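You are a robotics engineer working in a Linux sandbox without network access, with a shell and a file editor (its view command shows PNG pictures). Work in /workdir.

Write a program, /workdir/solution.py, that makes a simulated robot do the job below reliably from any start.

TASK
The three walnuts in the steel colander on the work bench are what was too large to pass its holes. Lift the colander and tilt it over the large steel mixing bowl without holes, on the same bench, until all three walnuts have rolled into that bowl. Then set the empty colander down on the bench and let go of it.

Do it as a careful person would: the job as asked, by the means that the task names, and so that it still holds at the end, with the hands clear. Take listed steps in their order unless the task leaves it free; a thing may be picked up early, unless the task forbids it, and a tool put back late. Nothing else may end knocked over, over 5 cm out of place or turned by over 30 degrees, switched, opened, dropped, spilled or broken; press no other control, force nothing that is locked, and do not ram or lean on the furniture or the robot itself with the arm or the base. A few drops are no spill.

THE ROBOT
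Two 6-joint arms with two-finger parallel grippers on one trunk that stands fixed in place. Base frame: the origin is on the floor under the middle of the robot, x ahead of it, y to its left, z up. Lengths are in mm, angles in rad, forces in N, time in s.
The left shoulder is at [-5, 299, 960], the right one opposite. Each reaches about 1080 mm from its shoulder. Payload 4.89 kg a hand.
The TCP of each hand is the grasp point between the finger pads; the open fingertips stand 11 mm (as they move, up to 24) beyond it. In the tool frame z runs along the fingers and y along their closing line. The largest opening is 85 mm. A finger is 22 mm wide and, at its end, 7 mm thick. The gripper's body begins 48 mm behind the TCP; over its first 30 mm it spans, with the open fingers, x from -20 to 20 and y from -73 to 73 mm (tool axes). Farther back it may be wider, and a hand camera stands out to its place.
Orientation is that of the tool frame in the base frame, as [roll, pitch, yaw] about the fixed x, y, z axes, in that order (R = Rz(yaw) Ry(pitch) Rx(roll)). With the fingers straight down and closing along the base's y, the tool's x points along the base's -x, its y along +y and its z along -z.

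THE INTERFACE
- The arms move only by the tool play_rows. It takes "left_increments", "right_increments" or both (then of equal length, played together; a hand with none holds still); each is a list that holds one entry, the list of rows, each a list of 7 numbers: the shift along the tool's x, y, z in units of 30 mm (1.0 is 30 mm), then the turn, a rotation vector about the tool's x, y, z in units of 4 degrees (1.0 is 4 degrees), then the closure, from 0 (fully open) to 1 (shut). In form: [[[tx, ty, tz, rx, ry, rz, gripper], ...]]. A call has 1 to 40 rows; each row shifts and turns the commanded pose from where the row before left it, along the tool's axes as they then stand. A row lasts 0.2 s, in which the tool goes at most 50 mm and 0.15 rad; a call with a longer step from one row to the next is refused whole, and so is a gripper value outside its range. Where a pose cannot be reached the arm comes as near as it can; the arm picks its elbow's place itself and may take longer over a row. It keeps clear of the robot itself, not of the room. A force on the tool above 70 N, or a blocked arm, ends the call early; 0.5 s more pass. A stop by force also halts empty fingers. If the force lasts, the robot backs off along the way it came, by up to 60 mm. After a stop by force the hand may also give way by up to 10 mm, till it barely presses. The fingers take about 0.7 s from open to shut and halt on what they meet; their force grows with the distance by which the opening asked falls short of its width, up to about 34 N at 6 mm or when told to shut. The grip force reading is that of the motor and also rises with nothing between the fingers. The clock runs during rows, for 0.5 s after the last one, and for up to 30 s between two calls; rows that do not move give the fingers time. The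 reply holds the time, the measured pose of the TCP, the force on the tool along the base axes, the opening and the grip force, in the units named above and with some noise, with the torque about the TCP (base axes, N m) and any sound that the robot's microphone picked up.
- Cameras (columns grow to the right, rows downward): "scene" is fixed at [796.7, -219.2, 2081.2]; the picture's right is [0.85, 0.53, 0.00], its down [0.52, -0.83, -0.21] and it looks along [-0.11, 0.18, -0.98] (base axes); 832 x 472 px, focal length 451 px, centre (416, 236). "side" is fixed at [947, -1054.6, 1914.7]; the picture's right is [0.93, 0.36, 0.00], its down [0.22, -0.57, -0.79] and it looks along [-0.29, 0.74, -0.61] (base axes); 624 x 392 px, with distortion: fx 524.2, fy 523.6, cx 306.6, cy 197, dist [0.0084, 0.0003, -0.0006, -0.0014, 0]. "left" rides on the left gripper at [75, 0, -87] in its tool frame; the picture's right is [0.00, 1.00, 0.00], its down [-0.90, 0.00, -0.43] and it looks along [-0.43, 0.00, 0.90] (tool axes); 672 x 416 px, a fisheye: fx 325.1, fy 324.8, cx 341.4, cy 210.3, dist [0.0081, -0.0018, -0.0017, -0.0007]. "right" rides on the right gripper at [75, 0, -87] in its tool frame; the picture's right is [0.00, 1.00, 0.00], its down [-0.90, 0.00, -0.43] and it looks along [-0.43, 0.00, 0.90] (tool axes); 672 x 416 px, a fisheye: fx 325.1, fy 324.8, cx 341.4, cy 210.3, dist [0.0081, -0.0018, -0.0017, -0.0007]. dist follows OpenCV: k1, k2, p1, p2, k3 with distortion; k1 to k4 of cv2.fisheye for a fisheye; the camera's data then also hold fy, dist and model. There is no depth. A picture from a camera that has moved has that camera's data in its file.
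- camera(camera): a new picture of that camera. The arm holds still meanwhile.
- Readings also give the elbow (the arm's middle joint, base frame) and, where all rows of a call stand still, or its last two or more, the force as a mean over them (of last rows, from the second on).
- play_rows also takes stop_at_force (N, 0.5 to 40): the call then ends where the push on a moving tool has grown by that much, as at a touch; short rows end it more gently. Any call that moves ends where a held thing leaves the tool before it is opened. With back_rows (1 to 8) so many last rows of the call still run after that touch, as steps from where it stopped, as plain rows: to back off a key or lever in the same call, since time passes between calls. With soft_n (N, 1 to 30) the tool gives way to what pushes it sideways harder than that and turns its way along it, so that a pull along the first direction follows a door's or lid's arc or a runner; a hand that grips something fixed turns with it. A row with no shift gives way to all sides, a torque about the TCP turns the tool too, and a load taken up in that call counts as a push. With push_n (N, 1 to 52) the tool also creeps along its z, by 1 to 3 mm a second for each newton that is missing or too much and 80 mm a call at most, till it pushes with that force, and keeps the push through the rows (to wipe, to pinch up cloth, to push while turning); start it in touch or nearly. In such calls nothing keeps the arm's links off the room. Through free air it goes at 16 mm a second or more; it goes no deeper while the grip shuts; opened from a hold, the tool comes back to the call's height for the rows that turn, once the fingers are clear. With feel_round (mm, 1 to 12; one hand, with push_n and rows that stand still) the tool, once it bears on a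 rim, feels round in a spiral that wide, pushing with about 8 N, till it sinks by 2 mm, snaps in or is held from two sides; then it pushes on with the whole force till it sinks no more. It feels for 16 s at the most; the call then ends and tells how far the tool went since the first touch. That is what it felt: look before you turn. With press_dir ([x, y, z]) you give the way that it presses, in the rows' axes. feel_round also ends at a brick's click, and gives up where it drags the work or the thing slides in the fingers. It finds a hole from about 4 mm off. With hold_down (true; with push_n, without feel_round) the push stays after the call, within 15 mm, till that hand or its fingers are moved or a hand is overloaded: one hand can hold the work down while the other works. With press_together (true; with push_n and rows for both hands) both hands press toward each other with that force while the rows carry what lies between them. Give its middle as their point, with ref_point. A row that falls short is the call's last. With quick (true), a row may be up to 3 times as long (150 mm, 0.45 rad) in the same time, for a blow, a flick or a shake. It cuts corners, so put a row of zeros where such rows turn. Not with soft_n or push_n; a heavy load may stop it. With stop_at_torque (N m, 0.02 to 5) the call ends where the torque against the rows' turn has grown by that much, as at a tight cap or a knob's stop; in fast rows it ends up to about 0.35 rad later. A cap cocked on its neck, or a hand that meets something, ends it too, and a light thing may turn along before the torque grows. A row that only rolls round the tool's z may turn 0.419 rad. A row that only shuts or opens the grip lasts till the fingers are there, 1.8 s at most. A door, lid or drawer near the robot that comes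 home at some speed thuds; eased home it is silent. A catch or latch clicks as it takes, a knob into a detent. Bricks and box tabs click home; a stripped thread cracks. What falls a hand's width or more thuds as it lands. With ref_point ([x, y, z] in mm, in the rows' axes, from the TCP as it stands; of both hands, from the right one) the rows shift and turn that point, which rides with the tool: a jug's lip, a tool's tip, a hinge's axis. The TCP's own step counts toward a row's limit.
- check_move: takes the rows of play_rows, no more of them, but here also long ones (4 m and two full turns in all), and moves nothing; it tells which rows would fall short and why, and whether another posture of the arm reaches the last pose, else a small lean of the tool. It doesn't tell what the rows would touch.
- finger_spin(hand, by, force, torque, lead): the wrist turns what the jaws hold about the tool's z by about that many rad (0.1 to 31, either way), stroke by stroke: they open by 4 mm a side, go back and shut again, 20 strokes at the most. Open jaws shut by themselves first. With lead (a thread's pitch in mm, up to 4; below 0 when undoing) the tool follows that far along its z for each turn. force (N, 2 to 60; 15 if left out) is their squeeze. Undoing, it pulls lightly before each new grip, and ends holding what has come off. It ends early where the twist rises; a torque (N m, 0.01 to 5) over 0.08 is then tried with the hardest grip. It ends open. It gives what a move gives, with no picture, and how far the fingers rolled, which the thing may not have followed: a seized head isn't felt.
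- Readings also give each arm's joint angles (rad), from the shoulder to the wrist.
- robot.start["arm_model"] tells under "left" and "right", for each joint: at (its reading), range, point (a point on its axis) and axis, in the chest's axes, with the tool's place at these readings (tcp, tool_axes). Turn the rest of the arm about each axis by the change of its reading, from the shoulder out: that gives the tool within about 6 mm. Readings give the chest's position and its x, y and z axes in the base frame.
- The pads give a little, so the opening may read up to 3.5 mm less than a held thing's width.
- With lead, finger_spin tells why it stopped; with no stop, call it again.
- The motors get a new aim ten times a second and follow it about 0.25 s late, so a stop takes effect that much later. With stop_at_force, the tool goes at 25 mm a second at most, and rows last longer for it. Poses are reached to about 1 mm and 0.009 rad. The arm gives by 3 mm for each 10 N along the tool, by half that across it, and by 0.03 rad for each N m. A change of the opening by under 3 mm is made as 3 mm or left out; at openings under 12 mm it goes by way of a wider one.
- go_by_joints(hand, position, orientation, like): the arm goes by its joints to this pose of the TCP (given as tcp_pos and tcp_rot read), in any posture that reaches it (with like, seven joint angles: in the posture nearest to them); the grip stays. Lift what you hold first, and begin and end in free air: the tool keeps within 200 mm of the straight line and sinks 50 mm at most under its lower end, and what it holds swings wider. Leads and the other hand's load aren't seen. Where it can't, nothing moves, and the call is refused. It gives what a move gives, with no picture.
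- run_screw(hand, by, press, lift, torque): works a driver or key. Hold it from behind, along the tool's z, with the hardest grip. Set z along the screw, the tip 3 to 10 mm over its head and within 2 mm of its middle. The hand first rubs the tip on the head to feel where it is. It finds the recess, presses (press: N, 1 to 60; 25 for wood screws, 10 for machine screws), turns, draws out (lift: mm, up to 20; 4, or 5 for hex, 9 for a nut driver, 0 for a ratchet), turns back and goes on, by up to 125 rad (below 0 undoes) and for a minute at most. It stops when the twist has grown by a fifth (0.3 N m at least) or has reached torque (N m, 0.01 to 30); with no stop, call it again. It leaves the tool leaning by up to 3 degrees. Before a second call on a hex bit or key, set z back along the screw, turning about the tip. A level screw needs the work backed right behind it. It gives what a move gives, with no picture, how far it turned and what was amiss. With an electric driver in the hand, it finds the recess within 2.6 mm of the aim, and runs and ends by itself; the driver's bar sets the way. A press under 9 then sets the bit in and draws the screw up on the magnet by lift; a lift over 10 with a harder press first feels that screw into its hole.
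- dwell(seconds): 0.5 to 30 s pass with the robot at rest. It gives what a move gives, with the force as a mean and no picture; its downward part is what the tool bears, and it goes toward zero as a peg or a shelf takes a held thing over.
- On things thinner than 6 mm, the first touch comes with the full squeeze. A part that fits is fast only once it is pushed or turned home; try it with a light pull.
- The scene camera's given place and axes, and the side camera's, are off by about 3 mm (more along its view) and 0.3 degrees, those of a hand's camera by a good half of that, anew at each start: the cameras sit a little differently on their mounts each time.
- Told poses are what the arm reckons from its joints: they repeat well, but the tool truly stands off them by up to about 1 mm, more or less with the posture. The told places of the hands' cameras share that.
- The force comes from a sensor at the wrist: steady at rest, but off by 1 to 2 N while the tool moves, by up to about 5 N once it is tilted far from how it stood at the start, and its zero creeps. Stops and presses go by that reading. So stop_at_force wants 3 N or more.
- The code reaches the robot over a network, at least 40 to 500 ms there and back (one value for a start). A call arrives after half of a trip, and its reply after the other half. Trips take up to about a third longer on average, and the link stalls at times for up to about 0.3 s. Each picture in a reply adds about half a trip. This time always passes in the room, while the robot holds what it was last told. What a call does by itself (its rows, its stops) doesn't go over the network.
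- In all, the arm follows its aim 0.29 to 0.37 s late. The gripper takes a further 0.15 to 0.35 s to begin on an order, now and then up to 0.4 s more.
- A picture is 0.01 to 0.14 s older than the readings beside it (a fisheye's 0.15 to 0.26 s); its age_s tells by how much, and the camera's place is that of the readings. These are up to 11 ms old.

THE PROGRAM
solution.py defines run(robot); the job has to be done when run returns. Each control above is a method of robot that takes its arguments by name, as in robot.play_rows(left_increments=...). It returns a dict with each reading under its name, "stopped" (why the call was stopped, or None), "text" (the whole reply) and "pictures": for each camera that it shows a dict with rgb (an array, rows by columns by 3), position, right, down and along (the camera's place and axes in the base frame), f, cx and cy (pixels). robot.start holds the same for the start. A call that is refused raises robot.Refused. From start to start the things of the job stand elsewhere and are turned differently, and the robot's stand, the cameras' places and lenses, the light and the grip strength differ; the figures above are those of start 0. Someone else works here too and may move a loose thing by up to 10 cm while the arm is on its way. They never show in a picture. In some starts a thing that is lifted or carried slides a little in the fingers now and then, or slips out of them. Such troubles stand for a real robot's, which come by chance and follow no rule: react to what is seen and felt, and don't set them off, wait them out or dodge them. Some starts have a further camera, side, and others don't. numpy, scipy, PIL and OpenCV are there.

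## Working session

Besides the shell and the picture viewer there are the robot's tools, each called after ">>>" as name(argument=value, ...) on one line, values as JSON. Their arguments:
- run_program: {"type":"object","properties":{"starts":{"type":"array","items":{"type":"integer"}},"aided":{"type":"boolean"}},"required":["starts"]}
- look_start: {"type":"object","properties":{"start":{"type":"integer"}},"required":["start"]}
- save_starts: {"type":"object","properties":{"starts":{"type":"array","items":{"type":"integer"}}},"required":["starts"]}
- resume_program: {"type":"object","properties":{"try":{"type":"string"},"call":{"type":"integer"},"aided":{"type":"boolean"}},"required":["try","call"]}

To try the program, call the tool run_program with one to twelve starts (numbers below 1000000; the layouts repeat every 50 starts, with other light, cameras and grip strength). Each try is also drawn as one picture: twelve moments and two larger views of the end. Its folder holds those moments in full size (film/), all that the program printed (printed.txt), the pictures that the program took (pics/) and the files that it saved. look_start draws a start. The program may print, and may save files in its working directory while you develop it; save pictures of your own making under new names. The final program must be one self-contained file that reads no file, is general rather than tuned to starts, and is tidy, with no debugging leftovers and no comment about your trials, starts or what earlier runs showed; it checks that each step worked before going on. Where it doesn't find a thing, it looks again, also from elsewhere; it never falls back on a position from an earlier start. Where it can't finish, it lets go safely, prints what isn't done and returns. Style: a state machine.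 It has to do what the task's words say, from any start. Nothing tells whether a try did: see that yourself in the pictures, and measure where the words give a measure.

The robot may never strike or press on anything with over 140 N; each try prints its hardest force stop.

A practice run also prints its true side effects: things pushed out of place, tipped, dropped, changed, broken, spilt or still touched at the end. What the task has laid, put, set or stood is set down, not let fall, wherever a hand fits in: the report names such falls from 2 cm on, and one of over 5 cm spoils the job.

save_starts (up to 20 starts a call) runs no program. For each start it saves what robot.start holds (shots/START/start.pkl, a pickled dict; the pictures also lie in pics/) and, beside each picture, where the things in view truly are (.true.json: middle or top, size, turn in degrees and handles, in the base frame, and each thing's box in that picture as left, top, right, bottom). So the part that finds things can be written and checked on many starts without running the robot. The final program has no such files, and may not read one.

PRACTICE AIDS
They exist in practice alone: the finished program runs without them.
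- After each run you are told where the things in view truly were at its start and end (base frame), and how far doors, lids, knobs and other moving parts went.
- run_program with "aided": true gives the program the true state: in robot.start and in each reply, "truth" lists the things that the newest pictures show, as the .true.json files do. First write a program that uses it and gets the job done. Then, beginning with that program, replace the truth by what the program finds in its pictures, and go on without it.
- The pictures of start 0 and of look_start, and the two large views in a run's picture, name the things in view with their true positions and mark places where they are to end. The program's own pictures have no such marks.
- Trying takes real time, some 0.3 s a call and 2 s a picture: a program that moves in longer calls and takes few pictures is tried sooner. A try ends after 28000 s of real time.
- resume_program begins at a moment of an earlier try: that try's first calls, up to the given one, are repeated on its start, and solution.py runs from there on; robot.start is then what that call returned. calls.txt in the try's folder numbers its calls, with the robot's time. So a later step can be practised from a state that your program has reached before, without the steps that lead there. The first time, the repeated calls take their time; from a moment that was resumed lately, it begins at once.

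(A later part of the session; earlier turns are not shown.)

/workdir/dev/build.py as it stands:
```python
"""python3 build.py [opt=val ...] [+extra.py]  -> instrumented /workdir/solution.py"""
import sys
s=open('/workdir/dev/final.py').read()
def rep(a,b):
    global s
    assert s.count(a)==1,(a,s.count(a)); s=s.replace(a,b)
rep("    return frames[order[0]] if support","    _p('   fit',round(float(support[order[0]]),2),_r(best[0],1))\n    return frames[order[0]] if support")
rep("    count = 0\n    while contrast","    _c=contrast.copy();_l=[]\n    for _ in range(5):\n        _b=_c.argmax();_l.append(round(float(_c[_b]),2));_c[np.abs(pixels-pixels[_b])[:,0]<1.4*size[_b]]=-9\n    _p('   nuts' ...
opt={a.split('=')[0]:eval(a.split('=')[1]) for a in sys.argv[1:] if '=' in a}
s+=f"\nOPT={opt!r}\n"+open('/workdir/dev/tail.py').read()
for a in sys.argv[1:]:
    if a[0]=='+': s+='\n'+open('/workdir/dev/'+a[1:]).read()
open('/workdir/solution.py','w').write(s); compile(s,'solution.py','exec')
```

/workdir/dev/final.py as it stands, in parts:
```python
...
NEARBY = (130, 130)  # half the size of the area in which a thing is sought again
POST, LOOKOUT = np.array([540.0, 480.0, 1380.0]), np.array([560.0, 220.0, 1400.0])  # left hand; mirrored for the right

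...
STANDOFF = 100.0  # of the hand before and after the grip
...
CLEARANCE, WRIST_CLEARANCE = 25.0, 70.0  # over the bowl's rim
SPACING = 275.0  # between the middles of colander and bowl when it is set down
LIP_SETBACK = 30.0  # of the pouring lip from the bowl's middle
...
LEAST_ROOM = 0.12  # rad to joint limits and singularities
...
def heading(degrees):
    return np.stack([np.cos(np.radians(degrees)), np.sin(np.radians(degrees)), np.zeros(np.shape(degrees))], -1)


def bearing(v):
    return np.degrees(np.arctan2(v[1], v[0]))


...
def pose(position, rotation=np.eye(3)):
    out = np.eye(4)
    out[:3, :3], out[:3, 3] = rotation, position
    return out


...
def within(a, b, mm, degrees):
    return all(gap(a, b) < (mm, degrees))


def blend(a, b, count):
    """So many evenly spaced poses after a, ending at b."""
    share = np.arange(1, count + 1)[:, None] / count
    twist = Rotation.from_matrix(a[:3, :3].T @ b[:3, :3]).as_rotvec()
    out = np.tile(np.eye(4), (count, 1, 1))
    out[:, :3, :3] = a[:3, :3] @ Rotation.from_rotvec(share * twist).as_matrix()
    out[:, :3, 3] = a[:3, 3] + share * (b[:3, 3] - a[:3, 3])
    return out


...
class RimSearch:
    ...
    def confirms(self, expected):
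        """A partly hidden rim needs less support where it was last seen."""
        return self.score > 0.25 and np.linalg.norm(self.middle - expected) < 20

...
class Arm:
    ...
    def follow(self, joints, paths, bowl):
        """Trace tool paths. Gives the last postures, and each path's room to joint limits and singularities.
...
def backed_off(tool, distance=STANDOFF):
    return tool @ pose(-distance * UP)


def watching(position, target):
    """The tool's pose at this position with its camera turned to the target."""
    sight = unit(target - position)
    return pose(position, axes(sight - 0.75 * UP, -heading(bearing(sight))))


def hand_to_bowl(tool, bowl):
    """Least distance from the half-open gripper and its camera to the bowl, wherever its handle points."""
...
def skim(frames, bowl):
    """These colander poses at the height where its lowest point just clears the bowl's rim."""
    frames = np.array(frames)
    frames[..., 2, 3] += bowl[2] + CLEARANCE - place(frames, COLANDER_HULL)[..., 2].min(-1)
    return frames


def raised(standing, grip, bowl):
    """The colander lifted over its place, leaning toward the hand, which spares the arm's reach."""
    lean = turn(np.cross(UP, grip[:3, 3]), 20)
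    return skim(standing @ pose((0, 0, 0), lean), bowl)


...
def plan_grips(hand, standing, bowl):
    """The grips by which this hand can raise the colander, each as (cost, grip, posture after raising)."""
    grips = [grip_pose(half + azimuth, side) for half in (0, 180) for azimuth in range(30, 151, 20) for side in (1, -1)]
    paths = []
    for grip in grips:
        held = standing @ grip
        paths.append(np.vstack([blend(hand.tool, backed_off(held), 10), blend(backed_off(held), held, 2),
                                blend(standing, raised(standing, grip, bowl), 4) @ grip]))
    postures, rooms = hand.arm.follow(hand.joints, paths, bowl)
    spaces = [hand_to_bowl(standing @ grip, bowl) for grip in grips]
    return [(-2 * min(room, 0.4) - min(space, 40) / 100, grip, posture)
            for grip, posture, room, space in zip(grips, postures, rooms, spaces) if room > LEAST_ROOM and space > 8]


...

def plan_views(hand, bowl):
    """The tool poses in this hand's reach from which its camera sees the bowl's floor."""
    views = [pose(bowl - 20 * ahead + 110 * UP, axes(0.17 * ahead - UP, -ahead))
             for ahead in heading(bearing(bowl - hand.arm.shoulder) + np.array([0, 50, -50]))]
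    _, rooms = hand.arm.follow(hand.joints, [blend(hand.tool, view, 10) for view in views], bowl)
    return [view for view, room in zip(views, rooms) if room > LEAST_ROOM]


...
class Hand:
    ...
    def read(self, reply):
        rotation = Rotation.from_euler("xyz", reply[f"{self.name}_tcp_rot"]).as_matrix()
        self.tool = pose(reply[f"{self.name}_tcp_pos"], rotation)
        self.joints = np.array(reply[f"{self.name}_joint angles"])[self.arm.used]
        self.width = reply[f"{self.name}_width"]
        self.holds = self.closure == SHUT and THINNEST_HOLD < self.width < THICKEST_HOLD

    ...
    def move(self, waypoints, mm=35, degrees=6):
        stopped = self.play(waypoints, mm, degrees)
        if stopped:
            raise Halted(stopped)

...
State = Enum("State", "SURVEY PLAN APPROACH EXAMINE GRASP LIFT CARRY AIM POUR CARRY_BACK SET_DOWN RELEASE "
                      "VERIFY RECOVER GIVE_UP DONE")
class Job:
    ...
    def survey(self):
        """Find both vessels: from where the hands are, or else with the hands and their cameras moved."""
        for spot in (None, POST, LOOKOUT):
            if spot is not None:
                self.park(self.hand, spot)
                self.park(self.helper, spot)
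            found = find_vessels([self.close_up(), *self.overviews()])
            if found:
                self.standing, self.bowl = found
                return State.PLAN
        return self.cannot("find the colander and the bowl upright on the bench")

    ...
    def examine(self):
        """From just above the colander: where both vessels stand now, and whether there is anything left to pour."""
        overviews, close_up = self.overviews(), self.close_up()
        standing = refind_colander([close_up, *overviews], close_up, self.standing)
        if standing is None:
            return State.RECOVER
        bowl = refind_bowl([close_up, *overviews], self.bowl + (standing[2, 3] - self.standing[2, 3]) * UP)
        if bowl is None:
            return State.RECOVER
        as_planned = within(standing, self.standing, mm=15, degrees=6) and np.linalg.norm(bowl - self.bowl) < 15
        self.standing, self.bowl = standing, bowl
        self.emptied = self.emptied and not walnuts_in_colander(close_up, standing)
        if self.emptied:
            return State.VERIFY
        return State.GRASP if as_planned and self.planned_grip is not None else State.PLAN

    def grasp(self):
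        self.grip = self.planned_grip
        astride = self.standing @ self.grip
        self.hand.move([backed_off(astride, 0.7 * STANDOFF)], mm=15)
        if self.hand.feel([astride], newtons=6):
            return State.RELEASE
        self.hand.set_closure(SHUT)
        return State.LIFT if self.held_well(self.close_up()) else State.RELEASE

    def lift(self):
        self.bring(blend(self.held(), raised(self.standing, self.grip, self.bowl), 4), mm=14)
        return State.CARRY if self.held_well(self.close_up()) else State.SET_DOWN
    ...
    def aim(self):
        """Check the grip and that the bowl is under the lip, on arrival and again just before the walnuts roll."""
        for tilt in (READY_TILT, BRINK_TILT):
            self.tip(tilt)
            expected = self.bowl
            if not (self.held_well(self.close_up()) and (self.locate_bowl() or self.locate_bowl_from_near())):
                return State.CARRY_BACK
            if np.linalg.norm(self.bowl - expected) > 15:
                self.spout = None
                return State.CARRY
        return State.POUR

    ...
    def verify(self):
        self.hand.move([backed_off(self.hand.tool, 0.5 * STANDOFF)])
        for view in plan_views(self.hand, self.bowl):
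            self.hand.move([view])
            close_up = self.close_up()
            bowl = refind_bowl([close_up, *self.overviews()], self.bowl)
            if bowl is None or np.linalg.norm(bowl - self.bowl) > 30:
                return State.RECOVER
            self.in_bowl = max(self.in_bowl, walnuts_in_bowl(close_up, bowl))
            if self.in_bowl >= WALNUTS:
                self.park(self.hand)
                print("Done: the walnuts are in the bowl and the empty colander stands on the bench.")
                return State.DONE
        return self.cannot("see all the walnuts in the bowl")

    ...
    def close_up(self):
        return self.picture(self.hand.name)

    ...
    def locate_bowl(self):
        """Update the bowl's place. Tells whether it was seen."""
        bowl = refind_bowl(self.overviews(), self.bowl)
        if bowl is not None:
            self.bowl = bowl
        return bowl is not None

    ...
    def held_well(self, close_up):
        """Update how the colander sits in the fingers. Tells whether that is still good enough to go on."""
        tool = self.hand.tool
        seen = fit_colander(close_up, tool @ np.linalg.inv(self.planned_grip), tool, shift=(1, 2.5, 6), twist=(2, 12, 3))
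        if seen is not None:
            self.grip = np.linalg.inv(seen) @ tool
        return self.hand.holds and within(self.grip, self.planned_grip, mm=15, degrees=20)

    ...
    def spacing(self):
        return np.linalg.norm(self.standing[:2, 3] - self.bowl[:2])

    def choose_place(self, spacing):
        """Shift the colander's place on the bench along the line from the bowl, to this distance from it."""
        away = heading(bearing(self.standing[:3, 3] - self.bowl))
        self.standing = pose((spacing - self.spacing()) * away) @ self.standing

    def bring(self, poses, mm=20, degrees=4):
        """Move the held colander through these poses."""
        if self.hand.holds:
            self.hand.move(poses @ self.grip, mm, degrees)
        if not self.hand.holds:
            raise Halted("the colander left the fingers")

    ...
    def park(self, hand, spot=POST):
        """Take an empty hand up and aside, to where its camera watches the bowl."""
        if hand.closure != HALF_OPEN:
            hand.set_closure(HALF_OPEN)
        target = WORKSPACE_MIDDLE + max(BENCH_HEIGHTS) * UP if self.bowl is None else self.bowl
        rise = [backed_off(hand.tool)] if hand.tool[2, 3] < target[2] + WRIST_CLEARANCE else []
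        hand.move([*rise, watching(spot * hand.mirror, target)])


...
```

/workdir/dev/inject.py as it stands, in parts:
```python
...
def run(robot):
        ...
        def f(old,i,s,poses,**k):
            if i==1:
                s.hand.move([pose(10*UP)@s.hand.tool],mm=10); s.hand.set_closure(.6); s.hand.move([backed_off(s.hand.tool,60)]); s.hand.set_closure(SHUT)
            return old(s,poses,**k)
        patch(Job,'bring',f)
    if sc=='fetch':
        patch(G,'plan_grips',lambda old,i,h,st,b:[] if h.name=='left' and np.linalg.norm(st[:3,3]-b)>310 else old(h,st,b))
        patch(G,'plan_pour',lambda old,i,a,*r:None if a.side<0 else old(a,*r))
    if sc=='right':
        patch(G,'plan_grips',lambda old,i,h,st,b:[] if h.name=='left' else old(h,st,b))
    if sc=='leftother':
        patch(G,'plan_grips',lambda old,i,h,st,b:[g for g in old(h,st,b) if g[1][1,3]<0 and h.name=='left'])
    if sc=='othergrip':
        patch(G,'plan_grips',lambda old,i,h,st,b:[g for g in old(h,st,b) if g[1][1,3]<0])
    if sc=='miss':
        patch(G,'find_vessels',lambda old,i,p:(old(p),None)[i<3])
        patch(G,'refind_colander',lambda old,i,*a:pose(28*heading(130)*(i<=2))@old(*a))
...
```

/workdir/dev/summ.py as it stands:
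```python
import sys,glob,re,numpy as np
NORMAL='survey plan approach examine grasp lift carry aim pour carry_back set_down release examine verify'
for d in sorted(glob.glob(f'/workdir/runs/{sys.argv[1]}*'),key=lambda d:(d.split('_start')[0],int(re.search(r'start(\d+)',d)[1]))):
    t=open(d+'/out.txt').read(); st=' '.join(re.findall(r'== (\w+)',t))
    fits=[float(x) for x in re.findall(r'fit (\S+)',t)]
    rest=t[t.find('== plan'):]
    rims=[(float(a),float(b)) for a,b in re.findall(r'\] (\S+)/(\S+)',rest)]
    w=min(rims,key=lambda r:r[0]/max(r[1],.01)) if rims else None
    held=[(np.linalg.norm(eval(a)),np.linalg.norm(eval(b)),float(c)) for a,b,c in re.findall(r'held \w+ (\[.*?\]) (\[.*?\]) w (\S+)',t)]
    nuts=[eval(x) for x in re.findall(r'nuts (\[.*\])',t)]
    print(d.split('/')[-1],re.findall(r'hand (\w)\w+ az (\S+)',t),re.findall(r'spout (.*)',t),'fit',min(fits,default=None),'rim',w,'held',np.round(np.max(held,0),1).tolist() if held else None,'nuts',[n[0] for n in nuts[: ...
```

>>> run_program(starts=[34,4,5,17,20,22], aided=true)

```text
start 34: the program ran to its end; ended at 89 s after 47 calls; force stops 0; side effects: none; picture: runs/015_start34/film.png
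truly, at the start (base frame, mm): colander middle [730.0, -200.0, 972.0], turned 0.0 degrees; mixer bowl middle [737.0, 214.0, 985.0], turned 179.0 degrees; walnut middle [754.0, -185.0, 945.0], turned -90.0 degrees; walnut middle [698.0, -187.0, 944.0], turned -88.0 degrees; walnut middle [734.0, -225.0, 945.0], turned -87.0 degrees
truly, at the end (base frame, mm): colander middle [732.0, -201.0, 972.0], turned 2.0 degrees; mixer bowl middle [737.0, 214.0, 985.0], turned 179.0 degrees; walnut middle [768.0, 236.0, 929.0], turned -17.0 degrees; walnut middle [738.0, 200.0, 929.0], turned -94.0 degrees; walnut middle [783.0, 206.0, 931.0], turned 113.0 degrees
truly, parts that move: waffle iron switch slides from 0 (shut) to 12 (open) mm: 0 at the start, 0 to 0 on the way, 0 at the end; top baking drawer slides from 0 (shut) to 430 (open) mm: 0 at the start, 0 to 0 on the way, 0 at the end; frother button slides from 0 (shut) to 3 (open) mm: -0 at the start, -0 to -0 on the way, -0 at the end; egg boiler lid turns from 0 (shut) to 105 (open) degrees: -0 at the start, -0 to -0 on the way, -0 at the end; egg boiler switch slides from 0 (shut) to 12 (open) mm: 0 at the start, 0 to 0 on the way, 0 at the end
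scenario blind
Done: the walnuts are in the bowl and the empty colander stands on the bench.

start 4: the program ran to its end; ended at 71 s after 41 calls; force stops 0; side effects: none; picture: runs/015_start4/film.png
truly, at the start (base frame, mm): colander middle [730.0, -250.0, 972.0], turned 0.0 degrees; mixer bowl middle [685.0, 215.0, 985.0], turned 89.0 degrees; walnut middle [754.0, -235.0, 945.0], turned -90.0 degrees; walnut middle [698.0, -237.0, 944.0], turned -88.0 degrees; walnut middle [734.0, -275.0, 945.0], turned -87.0 degrees
truly, at the end (base frame, mm): colander middle [727.0, -247.0, 972.0], turned -1.0 degrees; mixer bowl middle [685.0, 215.0, 985.0], turned 89.0 degrees; walnut middle [700.0, 225.0, 931.0], turned 136.0 degrees; walnut middle [674.0, 206.0, 929.0], turned 172.0 degrees; walnut middle [681.0, 172.0, 929.0], turned -87.0 degrees
truly, parts that move: waffle iron switch slides from 0 (shut) to 12 (open) mm: 0 at the start, 0 to 0 on the way, 0 at the end; top baking drawer slides from 0 (shut) to 430 (open) mm: 0 at the start, 0 to 0 on the way, 0 at the end; frother button slides from 0 (shut) to 3 (open) mm: -0 at the start, -0 to -0 on the way, -0 at the end; egg boiler lid turns from 0 (shut) to 105 (open) degrees: -0 at the start, -0 to -0 on the way, -0 at the end
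scenario blind
Done: the walnuts are in the bowl and the empty colander stands on the bench.

start 5: the program ran to its end; ended at 89 s after 47 calls; force stops 0; side effects: none; picture: runs/015_start5/film.png
truly, at the start (base frame, mm): colander middle [730.0, -200.0, 972.0], turned 0.0 degrees; mixer bowl middle [706.0, 166.0, 985.0], turned 79.0 degrees; walnut middle [754.0, -186.0, 945.0], turned -90.0 degrees; walnut middle [698.0, -187.0, 944.0], turned -88.0 degrees; walnut middle [734.0, -225.0, 945.0], turned -87.0 degrees
truly, at the end (base frame, mm): colander middle [726.0, -200.0, 972.0], turned 2.0 degrees; mixer bowl middle [706.0, 166.0, 985.0], turned 79.0 degrees; walnut middle [698.0, 129.0, 930.0], turned -156.0 degrees; walnut middle [718.0, 174.0, 930.0], turned -160.0 degrees; walnut middle [680.0, 158.0, 930.0], turned -159.0 degrees
truly, parts that move: waffle iron switch slides from 0 (shut) to 12 (open) mm: 0 at the start, 0 to 0 on the way, 0 at the end; top baking drawer slides from 0 (shut) to 430 (open) mm: 0 at the start, 0 to 0 on the way, 0 at the end; frother button slides from 0 (shut) to 3 (open) mm: -0 at the start, -0 to -0 on the way, -0 at the end; egg boiler lid turns from 0 (shut) to 105 (open) degrees: -0 at the start, -0 to -0 on the way, -0 at the end; waffle iron lid turns from 0 (shut) to 100 (open) degrees: -0 at the start, -0 to -0 on the way, -0 at the end; egg boiler switch slides from 0 (shut) to 12 (open) mm: 0 at the start, 0 to 0 on the way, 0 at the end
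scenario blind
Done: the walnuts are in the bowl and the empty colander stands on the bench.

start 17: the program ran to its end; ended at 74 s after 45 calls; force stops 0; side effects: none; picture: runs/015_start17/film.png
truly, at the start (base frame, mm): colander middle [730.0, -150.0, 972.0], turned 0.0 degrees; mixer bowl middle [715.0, 97.0, 985.0], turned 174.0 degrees; walnut middle [754.0, -136.0, 945.0], turned -90.0 degrees; walnut middle [698.0, -137.0, 944.0], turned -88.0 degrees; walnut middle [734.0, -175.0, 945.0], turned -87.0 degrees
truly, at the end (base frame, mm): colander middle [721.0, -171.0, 972.0], turned 1.0 degrees; mixer bowl middle [715.0, 97.0, 985.0], turned 174.0 degrees; walnut middle [759.0, 91.0, 925.0], turned 167.0 degrees; walnut middle [737.0, 69.0, 929.0], turned 93.0 degrees; walnut middle [706.0, 100.0, 931.0], turned -98.0 degrees; coffee mug middle [951.0, -296.0, 955.0], turned -120.0 degrees; milk jug middle [946.0, -112.0, 965.0], turned -100.0 degrees
truly, parts that move: top coffee drawer slides from 0 (shut) to 430 (open) mm: 0 at the start, 0 to 0 on the way, 0 at the end
scenario leftother
RELEASE was interrupted: the left hand fell short of its goal
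RECOVER was interrupted: the left hand fell short of its goal
RECOVER was interrupted: the left hand fell short of its goal
RECOVER was interrupted: the left hand fell short of its goal
RECOVER was interrupted: the left hand fell short of its goal
RECOVER was interrupted: the left hand fell short of its goal
RECOVER was interrupted: the left hand fell short of its goal
RECOVER was interrupted: the left hand fell short of its goal
RECOVER was interrupted: the left hand fell short of its goal
Cannot get past RECOVER.
Not done: seeing all 3 walnuts in the bowl (0 seen)

start 20: the program ran to its end; ended at 68 s after 44 calls; force stops 0; side effects: none; picture: runs/015_start20/film.png
truly, at the start (base frame, mm): colander middle [680.0, -150.0, 972.0], turned 0.0 degrees; mixer bowl middle [658.0, 204.0, 985.0], turned 16.0 degrees; walnut middle [704.0, -136.0, 945.0], turned -90.0 degrees; walnut middle [648.0, -137.0, 944.0], turned -88.0 degrees; walnut middle [684.0, -175.0, 945.0], turned -87.0 degrees
truly, at the end (base frame, mm): colander middle [674.0, -141.0, 972.0], turned 0.0 degrees; mixer bowl middle [658.0, 204.0, 985.0], turned 16.0 degrees; walnut middle [626.0, 169.0, 932.0], turned -18.0 degrees; walnut middle [640.0, 204.0, 929.0], turned 68.0 degrees; walnut middle [658.0, 174.0, 930.0], turned -34.0 degrees
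truly, parts that move: top coffee drawer slides from 0 (shut) to 430 (open) mm: 0 at the start, 0 to 0 on the way, 0 at the end; waffle iron switch slides from 0 (shut) to 12 (open) mm: 0 at the start, 0 to 0 on the way, 0 at the end
scenario leftother
Done: the walnuts are in the bowl and the empty colander stands on the bench.

start 22: the program ran to its end; ended at 55 s after 29 calls; force stops 0; side effects: none; picture: runs/015_start22/film.png
truly, at the start (base frame, mm): colander middle [780.0, -250.0, 972.0], turned 0.0 degrees; mixer bowl middle [740.0, 219.0, 985.0], turned 102.0 degrees; walnut middle [804.0, -235.0, 945.0], turned -90.0 degrees; walnut middle [748.0, -237.0, 944.0], turned -88.0 degrees; walnut middle [784.0, -275.0, 945.0], turned -87.0 degrees
truly, at the end (base frame, mm): colander middle [762.0, -72.0, 972.0], turned -1.0 degrees; mixer bowl middle [740.0, 219.0, 985.0], turned 101.0 degrees; walnut middle [773.0, -28.0, 947.0], turned -90.0 degrees; walnut middle [727.0, -39.0, 947.0], turned -84.0 degrees; walnut middle [753.0, -54.0, 946.0], turned -84.0 degrees; batter jug middle [984.0, 58.0, 970.0], turned -80.0 degrees; top baking drawer middle [904.0, 128.0, 781.0], slid to 0.0 (shut 0.0, open 430.0); egg middle [977.0, 282.0, 941.0], turned -89.0 degrees; waffle iron switch middle [1069.0, 26.0, 932.0], slid to 0.0 (shut 0.0, open 12.0); milk jug middle [996.0, -212.0, 965.0], turned -100.0 degrees; egg middle [977.0, 333.0, 942.0], turned -89.0 degrees; egg middle [1031.0, 282.0, 941.0], turned -89.0 degrees; egg tray middle [1009.0, 330.0, 921.0], turned -90.0 degrees
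truly, parts that move: waffle iron switch slides from 0 (shut) to 12 (open) mm: 0 at the start, 0 to 0 on the way, 0 at the end; top baking drawer slides from 0 (shut) to 430 (open) mm: 0 at the start, 0 to 0 on the way, 0 at the end; frother button slides from 0 (shut) to 3 (open) mm: -0 at the start, -0 to -0 on the way, -0 at the end; second baking drawer slides from 0 (shut) to 430 (open) mm: 0 at the start, 0 to 0 on the way, 0 at the end
scenario right
CARRY_BACK was interrupted: the right hand fell short of its goal
CARRY_BACK was interrupted: the right hand fell short of its goal
CARRY_BACK was interrupted: the right hand fell short of its goal
CARRY_BACK was interrupted: the right hand fell short of its goal
CARRY_BACK was interrupted: the right hand fell short of its goal
CARRY_BACK was interrupted: the right hand fell short of its goal
CARRY_BACK was interrupted: the right hand fell short of its goal
CARRY_BACK was interrupted: the right hand fell short of its goal
Cannot get past CARRY_BACK.
Not done: emptying the colander; seeing all 3 walnuts in the bowl (0 seen)
```

```bash
cd /workdir/dev; python3 summ.py 015; for k in 34 4 5; do sed -n '/== aim/,/== pour/p' ../runs/015_start$k/out.txt | grep rim | head -4 | tr '\n' ' '; echo; done
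```

```text
015_start4 [('l', '110')] ['[-90.0, -151.0]'] fit 0.26 rim (0.22, 0.16) held [4.3, 2.4, 4.5] nuts [0.14, 0.14] [0.66, 0.28] 
015_start5 [('l', '110')] ['[-90.0, -171.0]'] fit 0.2 rim (0.15, 0.14) held [5.8, 11.1, 4.4] nuts [0.14, 0.15] [0.95, 0.09] 
015_start17 [('l', '-150')] ['[70.0, 71.0]'] fit 0.16 rim (0.5, 0.27) held [6.2, 2.7, 4.5] nuts [] [0.1, 0.08] 
      survey plan approach examine grasp lift carry aim pour carry_back set_down release recover recover recover recover recover recover recover recover give_up EXC Halted('the left hand fell short of its goal') EXC Halted('the left hand fell short of its goal') EXC Halted('the left hand fell short of its goal') EXC Halted('the left hand fell short of its goal') EXC Halted('the left hand fell short of its goal') EXC Halted('the left hand fell short of its goal') EXC Halted('the left hand fell short of its goal') EXC Halted('the left hand fell short of its goal') EXC Halted('the left hand fell short of its goal')
015_start20 [('l', '-150')] ['[70.0, 133.0]'] fit 0.15 rim (0.61, 0.26) held [3.2, 10.5, 4.5] nuts [0.1, 0.09] [1.15, -0.02] 
015_start22 [('r', '110')] ['None'] fit 0.31 rim (1.0, 0.35) held [2.5, 1.8, 4.8] nuts [] None 
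      survey plan approach examine grasp lift carry carry_back recover carry_back recover carry_back recover carry_back recover carry_back recover carry_back recover carry_back recover carry_back recover give_up carry_back release EXC Halted('the right hand fell short of its goal') EXC Halted('the right hand fell short of its goal') EXC Halted('the right hand fell short of its goal') EXC Halted('the right hand fell short of its goal') EXC Halted('the right hand fell short of its goal') EXC Halted('the right hand fell short of its goal') EXC Halted('the right hand fell short of its goal') EXC Halted('the right hand fell short of its goal') EXC Halted('the right hand fell short of its goal')
015_start34 [('l', '110')] ['[-90.0, -151.0]'] fit 0.21 rim (0.16, 0.16) held [5.2, 6.0, 4.8] nuts [0.14, 0.11] [0.96, 0.12] 
   rim R100 [792.0, 138.0, 1059.0] 0.16/0.14    rim R100 [758.0, 220.0, 1059.0] 0.44/0.15    rim R100 [760.0, 220.0, 1059.0] 0.16/0.16    rim R100 [758.0, 220.0, 1059.0] 0.42/0.12 
   rim R100 [687.0, 198.0, 1061.0] 0.26/0.15    rim R100 [687.0, 196.0, 1061.0] 0.26/0.15 
   rim R100 [712.0, 160.0, 1059.0] 0.17/0.14    rim R100 [708.0, 152.0, 1059.0] 0.40/0.17    rim R100 [712.0, 162.0, 1059.0] 0.18/0.13    rim R100 [706.0, 148.0, 1059.0] 0.28/0.17 
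```

```bash
cd /workdir/dev; python3 - <<'EOF'
s=open('final.py').read()
def rep(a,b):
    global s
    assert s.count(a)==1,a; s=s.replace(a,b)
def between(a,b,new):
    global s
    i=s.index(a); j=s.index(b,i); s=s[:i]+new+s[j:]
rep('def plan_views(hand, bowl):','''def plan_places(hand, grip, places, bowl):
    """Those of these poses on the bench where the hand can stand the held colander and then back off."""
    paths = []
    for standing in places:
        over = raised(standing, grip, bowl)
        carried = np.vstack([skim(blend(hand.tool @ np.linalg.inv(grip), over, 8), bowl), blend(over, standing, 4)])
        paths.append([*carried @ grip, backed_off(standing @ grip)])
    _, rooms = hand.arm.follow(hand.joints, paths, bowl)
    return [standing for standing, room in zip(places, rooms)
            if room > 0 and hand_to_bowl(standing @ grip, bowl) > HAND_CLEARANCE]


def plan_views(hand, bowl):''')
rep('''            for grip, posture, room, space in zip(grips, postures, rooms, spaces) if room > LEAST_ROOM and space > 8]''','''            for grip, posture, room, space in zip(grips, postures, rooms, spaces)
            if room > LEAST_ROOM and space > HAND_CLEARANCE]''')
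rep('''SPACING = 275.0''','''HAND_CLEARANCE = 8.0  # beside the bowl
SPACING = 275.0''')
between('    def choose_place(self','    def bring(','''    def choose_place(self, spacing):
        """Shift the colander's place along the line from the bowl, as near to this distance from it as the arm allows."""
        now, away = self.spacing(), heading(bearing(self.standing[:3, 3] - self.bowl))
        spacings = sorted([now, *np.arange(SPACING, now + 120, 10)], key=lambda other: abs(other - spacing))
        places = [pose((other - now) * away) @ self.standing for other in spacings]
        self.standing = next(iter(plan_places(self.hand, self.grip, places, self.bowl)), self.standing)

''')
rep('''        self.held_well(self.close_up())
        self.locate_bowl()
        return State.SET_DOWN if self.spacing() > SPACING - 15 else State.CARRY_BACK
''','''        self.held_well(self.close_up())
        expected = self.bowl
        return State.CARRY_BACK if self.locate_bowl() and moved(expected, self.bowl) else State.SET_DOWN
''')
rep("if np.linalg.norm(self.bowl - expected) > 15:","if moved(expected, self.bowl):")
rep("within(standing, self.standing, mm=15, degrees=6) and np.linalg.norm(bowl - self.bowl) < 15","within(standing, self.standing, mm=SAME_PLACE, degrees=6) and not moved(self.bowl, bowl)")
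rep("if bowl is None or np.linalg.norm(bowl - self.bowl) > 30:","if bowl is None or moved(self.bowl, bowl):")
rep("self.score > 0.25 and np.linalg.norm(self.middle - expected) < 20","self.score > 0.25 and not moved(expected, self.middle)")
rep('''def blend(a, b, count):''','''def moved(before, after):
    return np.linalg.norm(after - before) > SAME_PLACE


def blend(a, b, count):''')
rep('''POST, LOOKOUT =''','''SAME_PLACE = 18.0  # two sightings of an unmoved thing differ by less
POST, LOOKOUT =''')
rep('''        self.hand.move([backed_off(self.hand.tool, 0.5 * STANDOFF)])
''','')
rep('''                self.standing, self.bowl = found
                return State.PLAN''','''                self.standing, self.bowl = found
                return State.VERIFY if self.emptied else State.PLAN''')
rep('''        rise = [backed_off(hand.tool)] if hand.tool[2, 3] < target[2] + WRIST_CLEARANCE else []
        hand.move([*rise, watching(spot * hand.mirror, target)])
''','''        if hand.tool[2, 3] < target[2] + CLEARANCE:
            with suppress(Halted):
                hand.move([backed_off(hand.tool)], mm=15)
        hand.move([watching(spot * hand.mirror, target)])
''')
open('final.py','w').write(s)
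EOF
python3 build.py noside=1 "sc={17:'leftother',22:'fetchfar',26:'fetchfar'}" +ids.py +inject.py; sed -i "s/    if sc=='right':/    if sc=='fetchfar':\n        patch(G,'plan_grips',lambda old,i,h,st,b:[] if h.name=='left' and st[1,3]<-230 else old(h,st,b))\n    if sc=='right':/" inject.py; python3 build.py noside=1 "sc={17:'leftother',22:'fetchfar',26:'fetchfar'}" +ids.py +inject.py; sed -n '/== give_up/,$p' ../runs/015_start22/out.txt | cut -c1-140
```

```text
== give_up t=35.9
== carry_back t=35.9
   right t=37.2 at [725.0, -21.0, 1168.0] err [36.2, 2.1] F [-0.2, 0.6, -4.3] T [0.29, 0.15, -0.03] w 4.8  
   EXC Halted('the right hand fell short of its goal')
   right t=44.5 at [725.0, 29.0, 1029.0] err [1.2, 0.4] F [-0.2, 0.7, -4.1] T [0.29, 0.11, -0.01] w 4.8  
   right t=47.7 at [724.0, 29.0, 1013.0] err [13.0, 0.5] F [-0.1, 0.9, -2.1] T [0.15, -0.03, 0.0] w 4.8 stopped in row 12 (right hand): the 
== release t=47.7
   right t=50.0 at [724.0, 28.0, 1013.0] err [0.4, 0.5] F [-0.5, -1.0, 0.1] T [0.01, -0.05, 0.04] w 42.7  
   right t=52.4 at [717.0, 51.0, 1101.0] err [8.5, 0.6] F [-0.4, 0.7, -0.8] T [-0.14, -0.07, -0.03] w 42.7  
   right t=53.5 at [716.0, 51.0, 1105.0] err [623.4, 72.0] F [-0.1, 0.7, -0.6] T [-0.12, -0.02, -0.01] w 42.7  
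   left t=54.6 at [540.0, 480.0, 1380.0] err [0.4, 0.3] F [0.9, 0.8, 1.1] T [0.01, 0.13, -0.06] w 43.2  
```

>>> run_program(starts=[17,22,26], aided=true)

```text
start 17: the program ran to its end; ended at 72 s after 43 calls; force stops 0; side effects: none; picture: runs/016_start17/film.png
truly, at the start (base frame, mm): colander middle [730.0, -150.0, 972.0], turned 0.0 degrees; mixer bowl middle [715.0, 97.0, 985.0], turned 174.0 degrees; walnut middle [754.0, -136.0, 945.0], turned -90.0 degrees; walnut middle [698.0, -137.0, 944.0], turned -88.0 degrees; walnut middle [734.0, -175.0, 945.0], turned -87.0 degrees
truly, at the end (base frame, mm): colander middle [726.0, -151.0, 972.0], turned -1.0 degrees; mixer bowl middle [715.0, 97.0, 985.0], turned 174.0 degrees; walnut middle [761.0, 69.0, 931.0], turned 28.0 degrees; walnut middle [722.0, 120.0, 929.0], turned -104.0 degrees; walnut middle [750.0, 106.0, 931.0], turned 110.0 degrees
truly, parts that move: top coffee drawer slides from 0 (shut) to 430 (open) mm: 0 at the start, 0 to 0 on the way, 0 at the end; waffle iron switch slides from 0 (shut) to 12 (open) mm: 0 at the start, 0 to 0 on the way, 0 at the end
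scenario leftother
Done: the walnuts are in the bowl and the empty colander stands on the bench.

start 22: the program ran to its end; ended at 122 s after 65 calls; force stops 0; side effects: none; picture: runs/016_start22/film.png
truly, at the start (base frame, mm): colander middle [780.0, -250.0, 972.0], turned 0.0 degrees; mixer bowl middle [740.0, 219.0, 985.0], turned 102.0 degrees; walnut middle [804.0, -235.0, 945.0], turned -90.0 degrees; walnut middle [748.0, -237.0, 944.0], turned -88.0 degrees; walnut middle [784.0, -275.0, 945.0], turned -87.0 degrees
truly, at the end (base frame, mm): colander middle [765.0, -133.0, 972.0], turned -1.0 degrees; mixer bowl middle [740.0, 219.0, 985.0], turned 102.0 degrees; walnut middle [734.0, 179.0, 930.0], turned 83.0 degrees; walnut middle [768.0, 220.0, 931.0], turned -61.0 degrees; walnut middle [738.0, 222.0, 929.0], turned -49.0 degrees
truly, parts that move: waffle iron switch slides from 0 (shut) to 12 (open) mm: 0 at the start, 0 to 0 on the way, 0 at the end; top baking drawer slides from 0 (shut) to 430 (open) mm: 0 at the start, 0 to 0 on the way, 0 at the end; frother button slides from 0 (shut) to 3 (open) mm: -0 at the start, -0 to -0 on the way, -0 at the end; second baking drawer slides from 0 (shut) to 430 (open) mm: 0 at the start, 0 to 0 on the way, 0 at the end; egg boiler lid turns from 0 (shut) to 105 (open) degrees: -0 at the start, -0 to -0 on the way, -0 at the end
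scenario fetchfar
Done: the walnuts are in the bowl and the empty colander stands on the bench.

start 26: the program ran to its end; ended at 119 s after 65 calls; force stops 0; side effects: none; picture: runs/016_start26/film.png
truly, at the start (base frame, mm): colander middle [780.0, -250.0, 972.0], turned 0.0 degrees; mixer bowl middle [789.0, 204.0, 985.0], turned 95.0 degrees; walnut middle [804.0, -236.0, 945.0], turned -90.0 degrees; walnut middle [748.0, -237.0, 944.0], turned -88.0 degrees; walnut middle [784.0, -275.0, 945.0], turned -87.0 degrees
truly, at the end (base frame, mm): colander middle [777.0, -146.0, 972.0], turned -3.0 degrees; mixer bowl middle [789.0, 204.0, 985.0], turned 95.0 degrees; walnut middle [783.0, 161.0, 929.0], turned -12.0 degrees; walnut middle [762.0, 195.0, 930.0], turned -126.0 degrees; walnut middle [802.0, 199.0, 929.0], turned -127.0 degrees
truly, parts that move: waffle iron switch slides from 0 (shut) to 12 (open) mm: 0 at the start, 0 to 0 on the way, 0 at the end; top baking drawer slides from 0 (shut) to 430 (open) mm: 0 at the start, 0 to 0 on the way, 0 at the end; frother button slides from 0 (shut) to 3 (open) mm: -0 at the start, -0 to -0 on the way, -0 at the end; second baking drawer slides from 0 (shut) to 430 (open) mm: 0 at the start, 0 to 0 on the way, 0 at the end; egg boiler switch slides from 0 (shut) to 12 (open) mm: 0 at the start, 0 to 0 on the way, 0 at the end; egg boiler lid turns from 0 (shut) to 105 (open) degrees: -0 at the start, -0 to -0 on the way, -0 at the end
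scenario fetchfar
Done: the walnuts are in the bowl and the empty colander stands on the bench.
```

```bash
cd /workdir/dev; python3 summ.py 016
```

```text
016_start17 [('l', '-150')] ['[70.0, 71.0]'] fit 0.18 rim (0.83, 0.42) held [4.5, 2.0, 4.8] nuts [0.12, 0.11] [0.73, 0.24] 
016_start22 [('r', '110'), ('l', '130')] ['None', '[-70.0, -151.0]'] fit 0.2 rim (0.31, 0.27) held [3.0, 6.6, 4.8] nuts [0.18, 0.16] [0.42, 0.36] 
      survey plan approach examine grasp lift carry carry_back set_down release examine plan approach examine grasp lift carry aim pour carry_back set_down release examine verify
016_start26 [('r', '110'), ('l', '130')] ['None', '[-90.0, -152.0]'] fit 0.17 rim (0.38, 0.23) held [4.8, 7.0, 4.4] nuts [0.14, 0.12] [0.75, 0.12] 
      survey plan approach examine grasp lift carry carry_back set_down release examine plan approach examine grasp lift carry aim pour carry_back set_down release examine verify
```

```bash
cd /workdir/dev; python3 - <<'EOF'
s=open('final.py').read()
def rep(a,b):
    global s
    assert s.count(a)==1,a; s=s.replace(a,b)
rep('''        hand.move([watching(spot * hand.mirror, target)])
''','''        goal = watching(spot * hand.mirror, target)
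        try:
            hand.move([goal])
        except Halted:  # a stretched arm has to be drawn in before the hand can turn
            hand.move([pose(STANDOFF * heading(bearing(hand.arm.shoulder - hand.tool[:3, 3]))) @ hand.tool, goal])
''')
open('final.py','w').write(s)
EOF
python3 build.py
```

```text
(no output)
```

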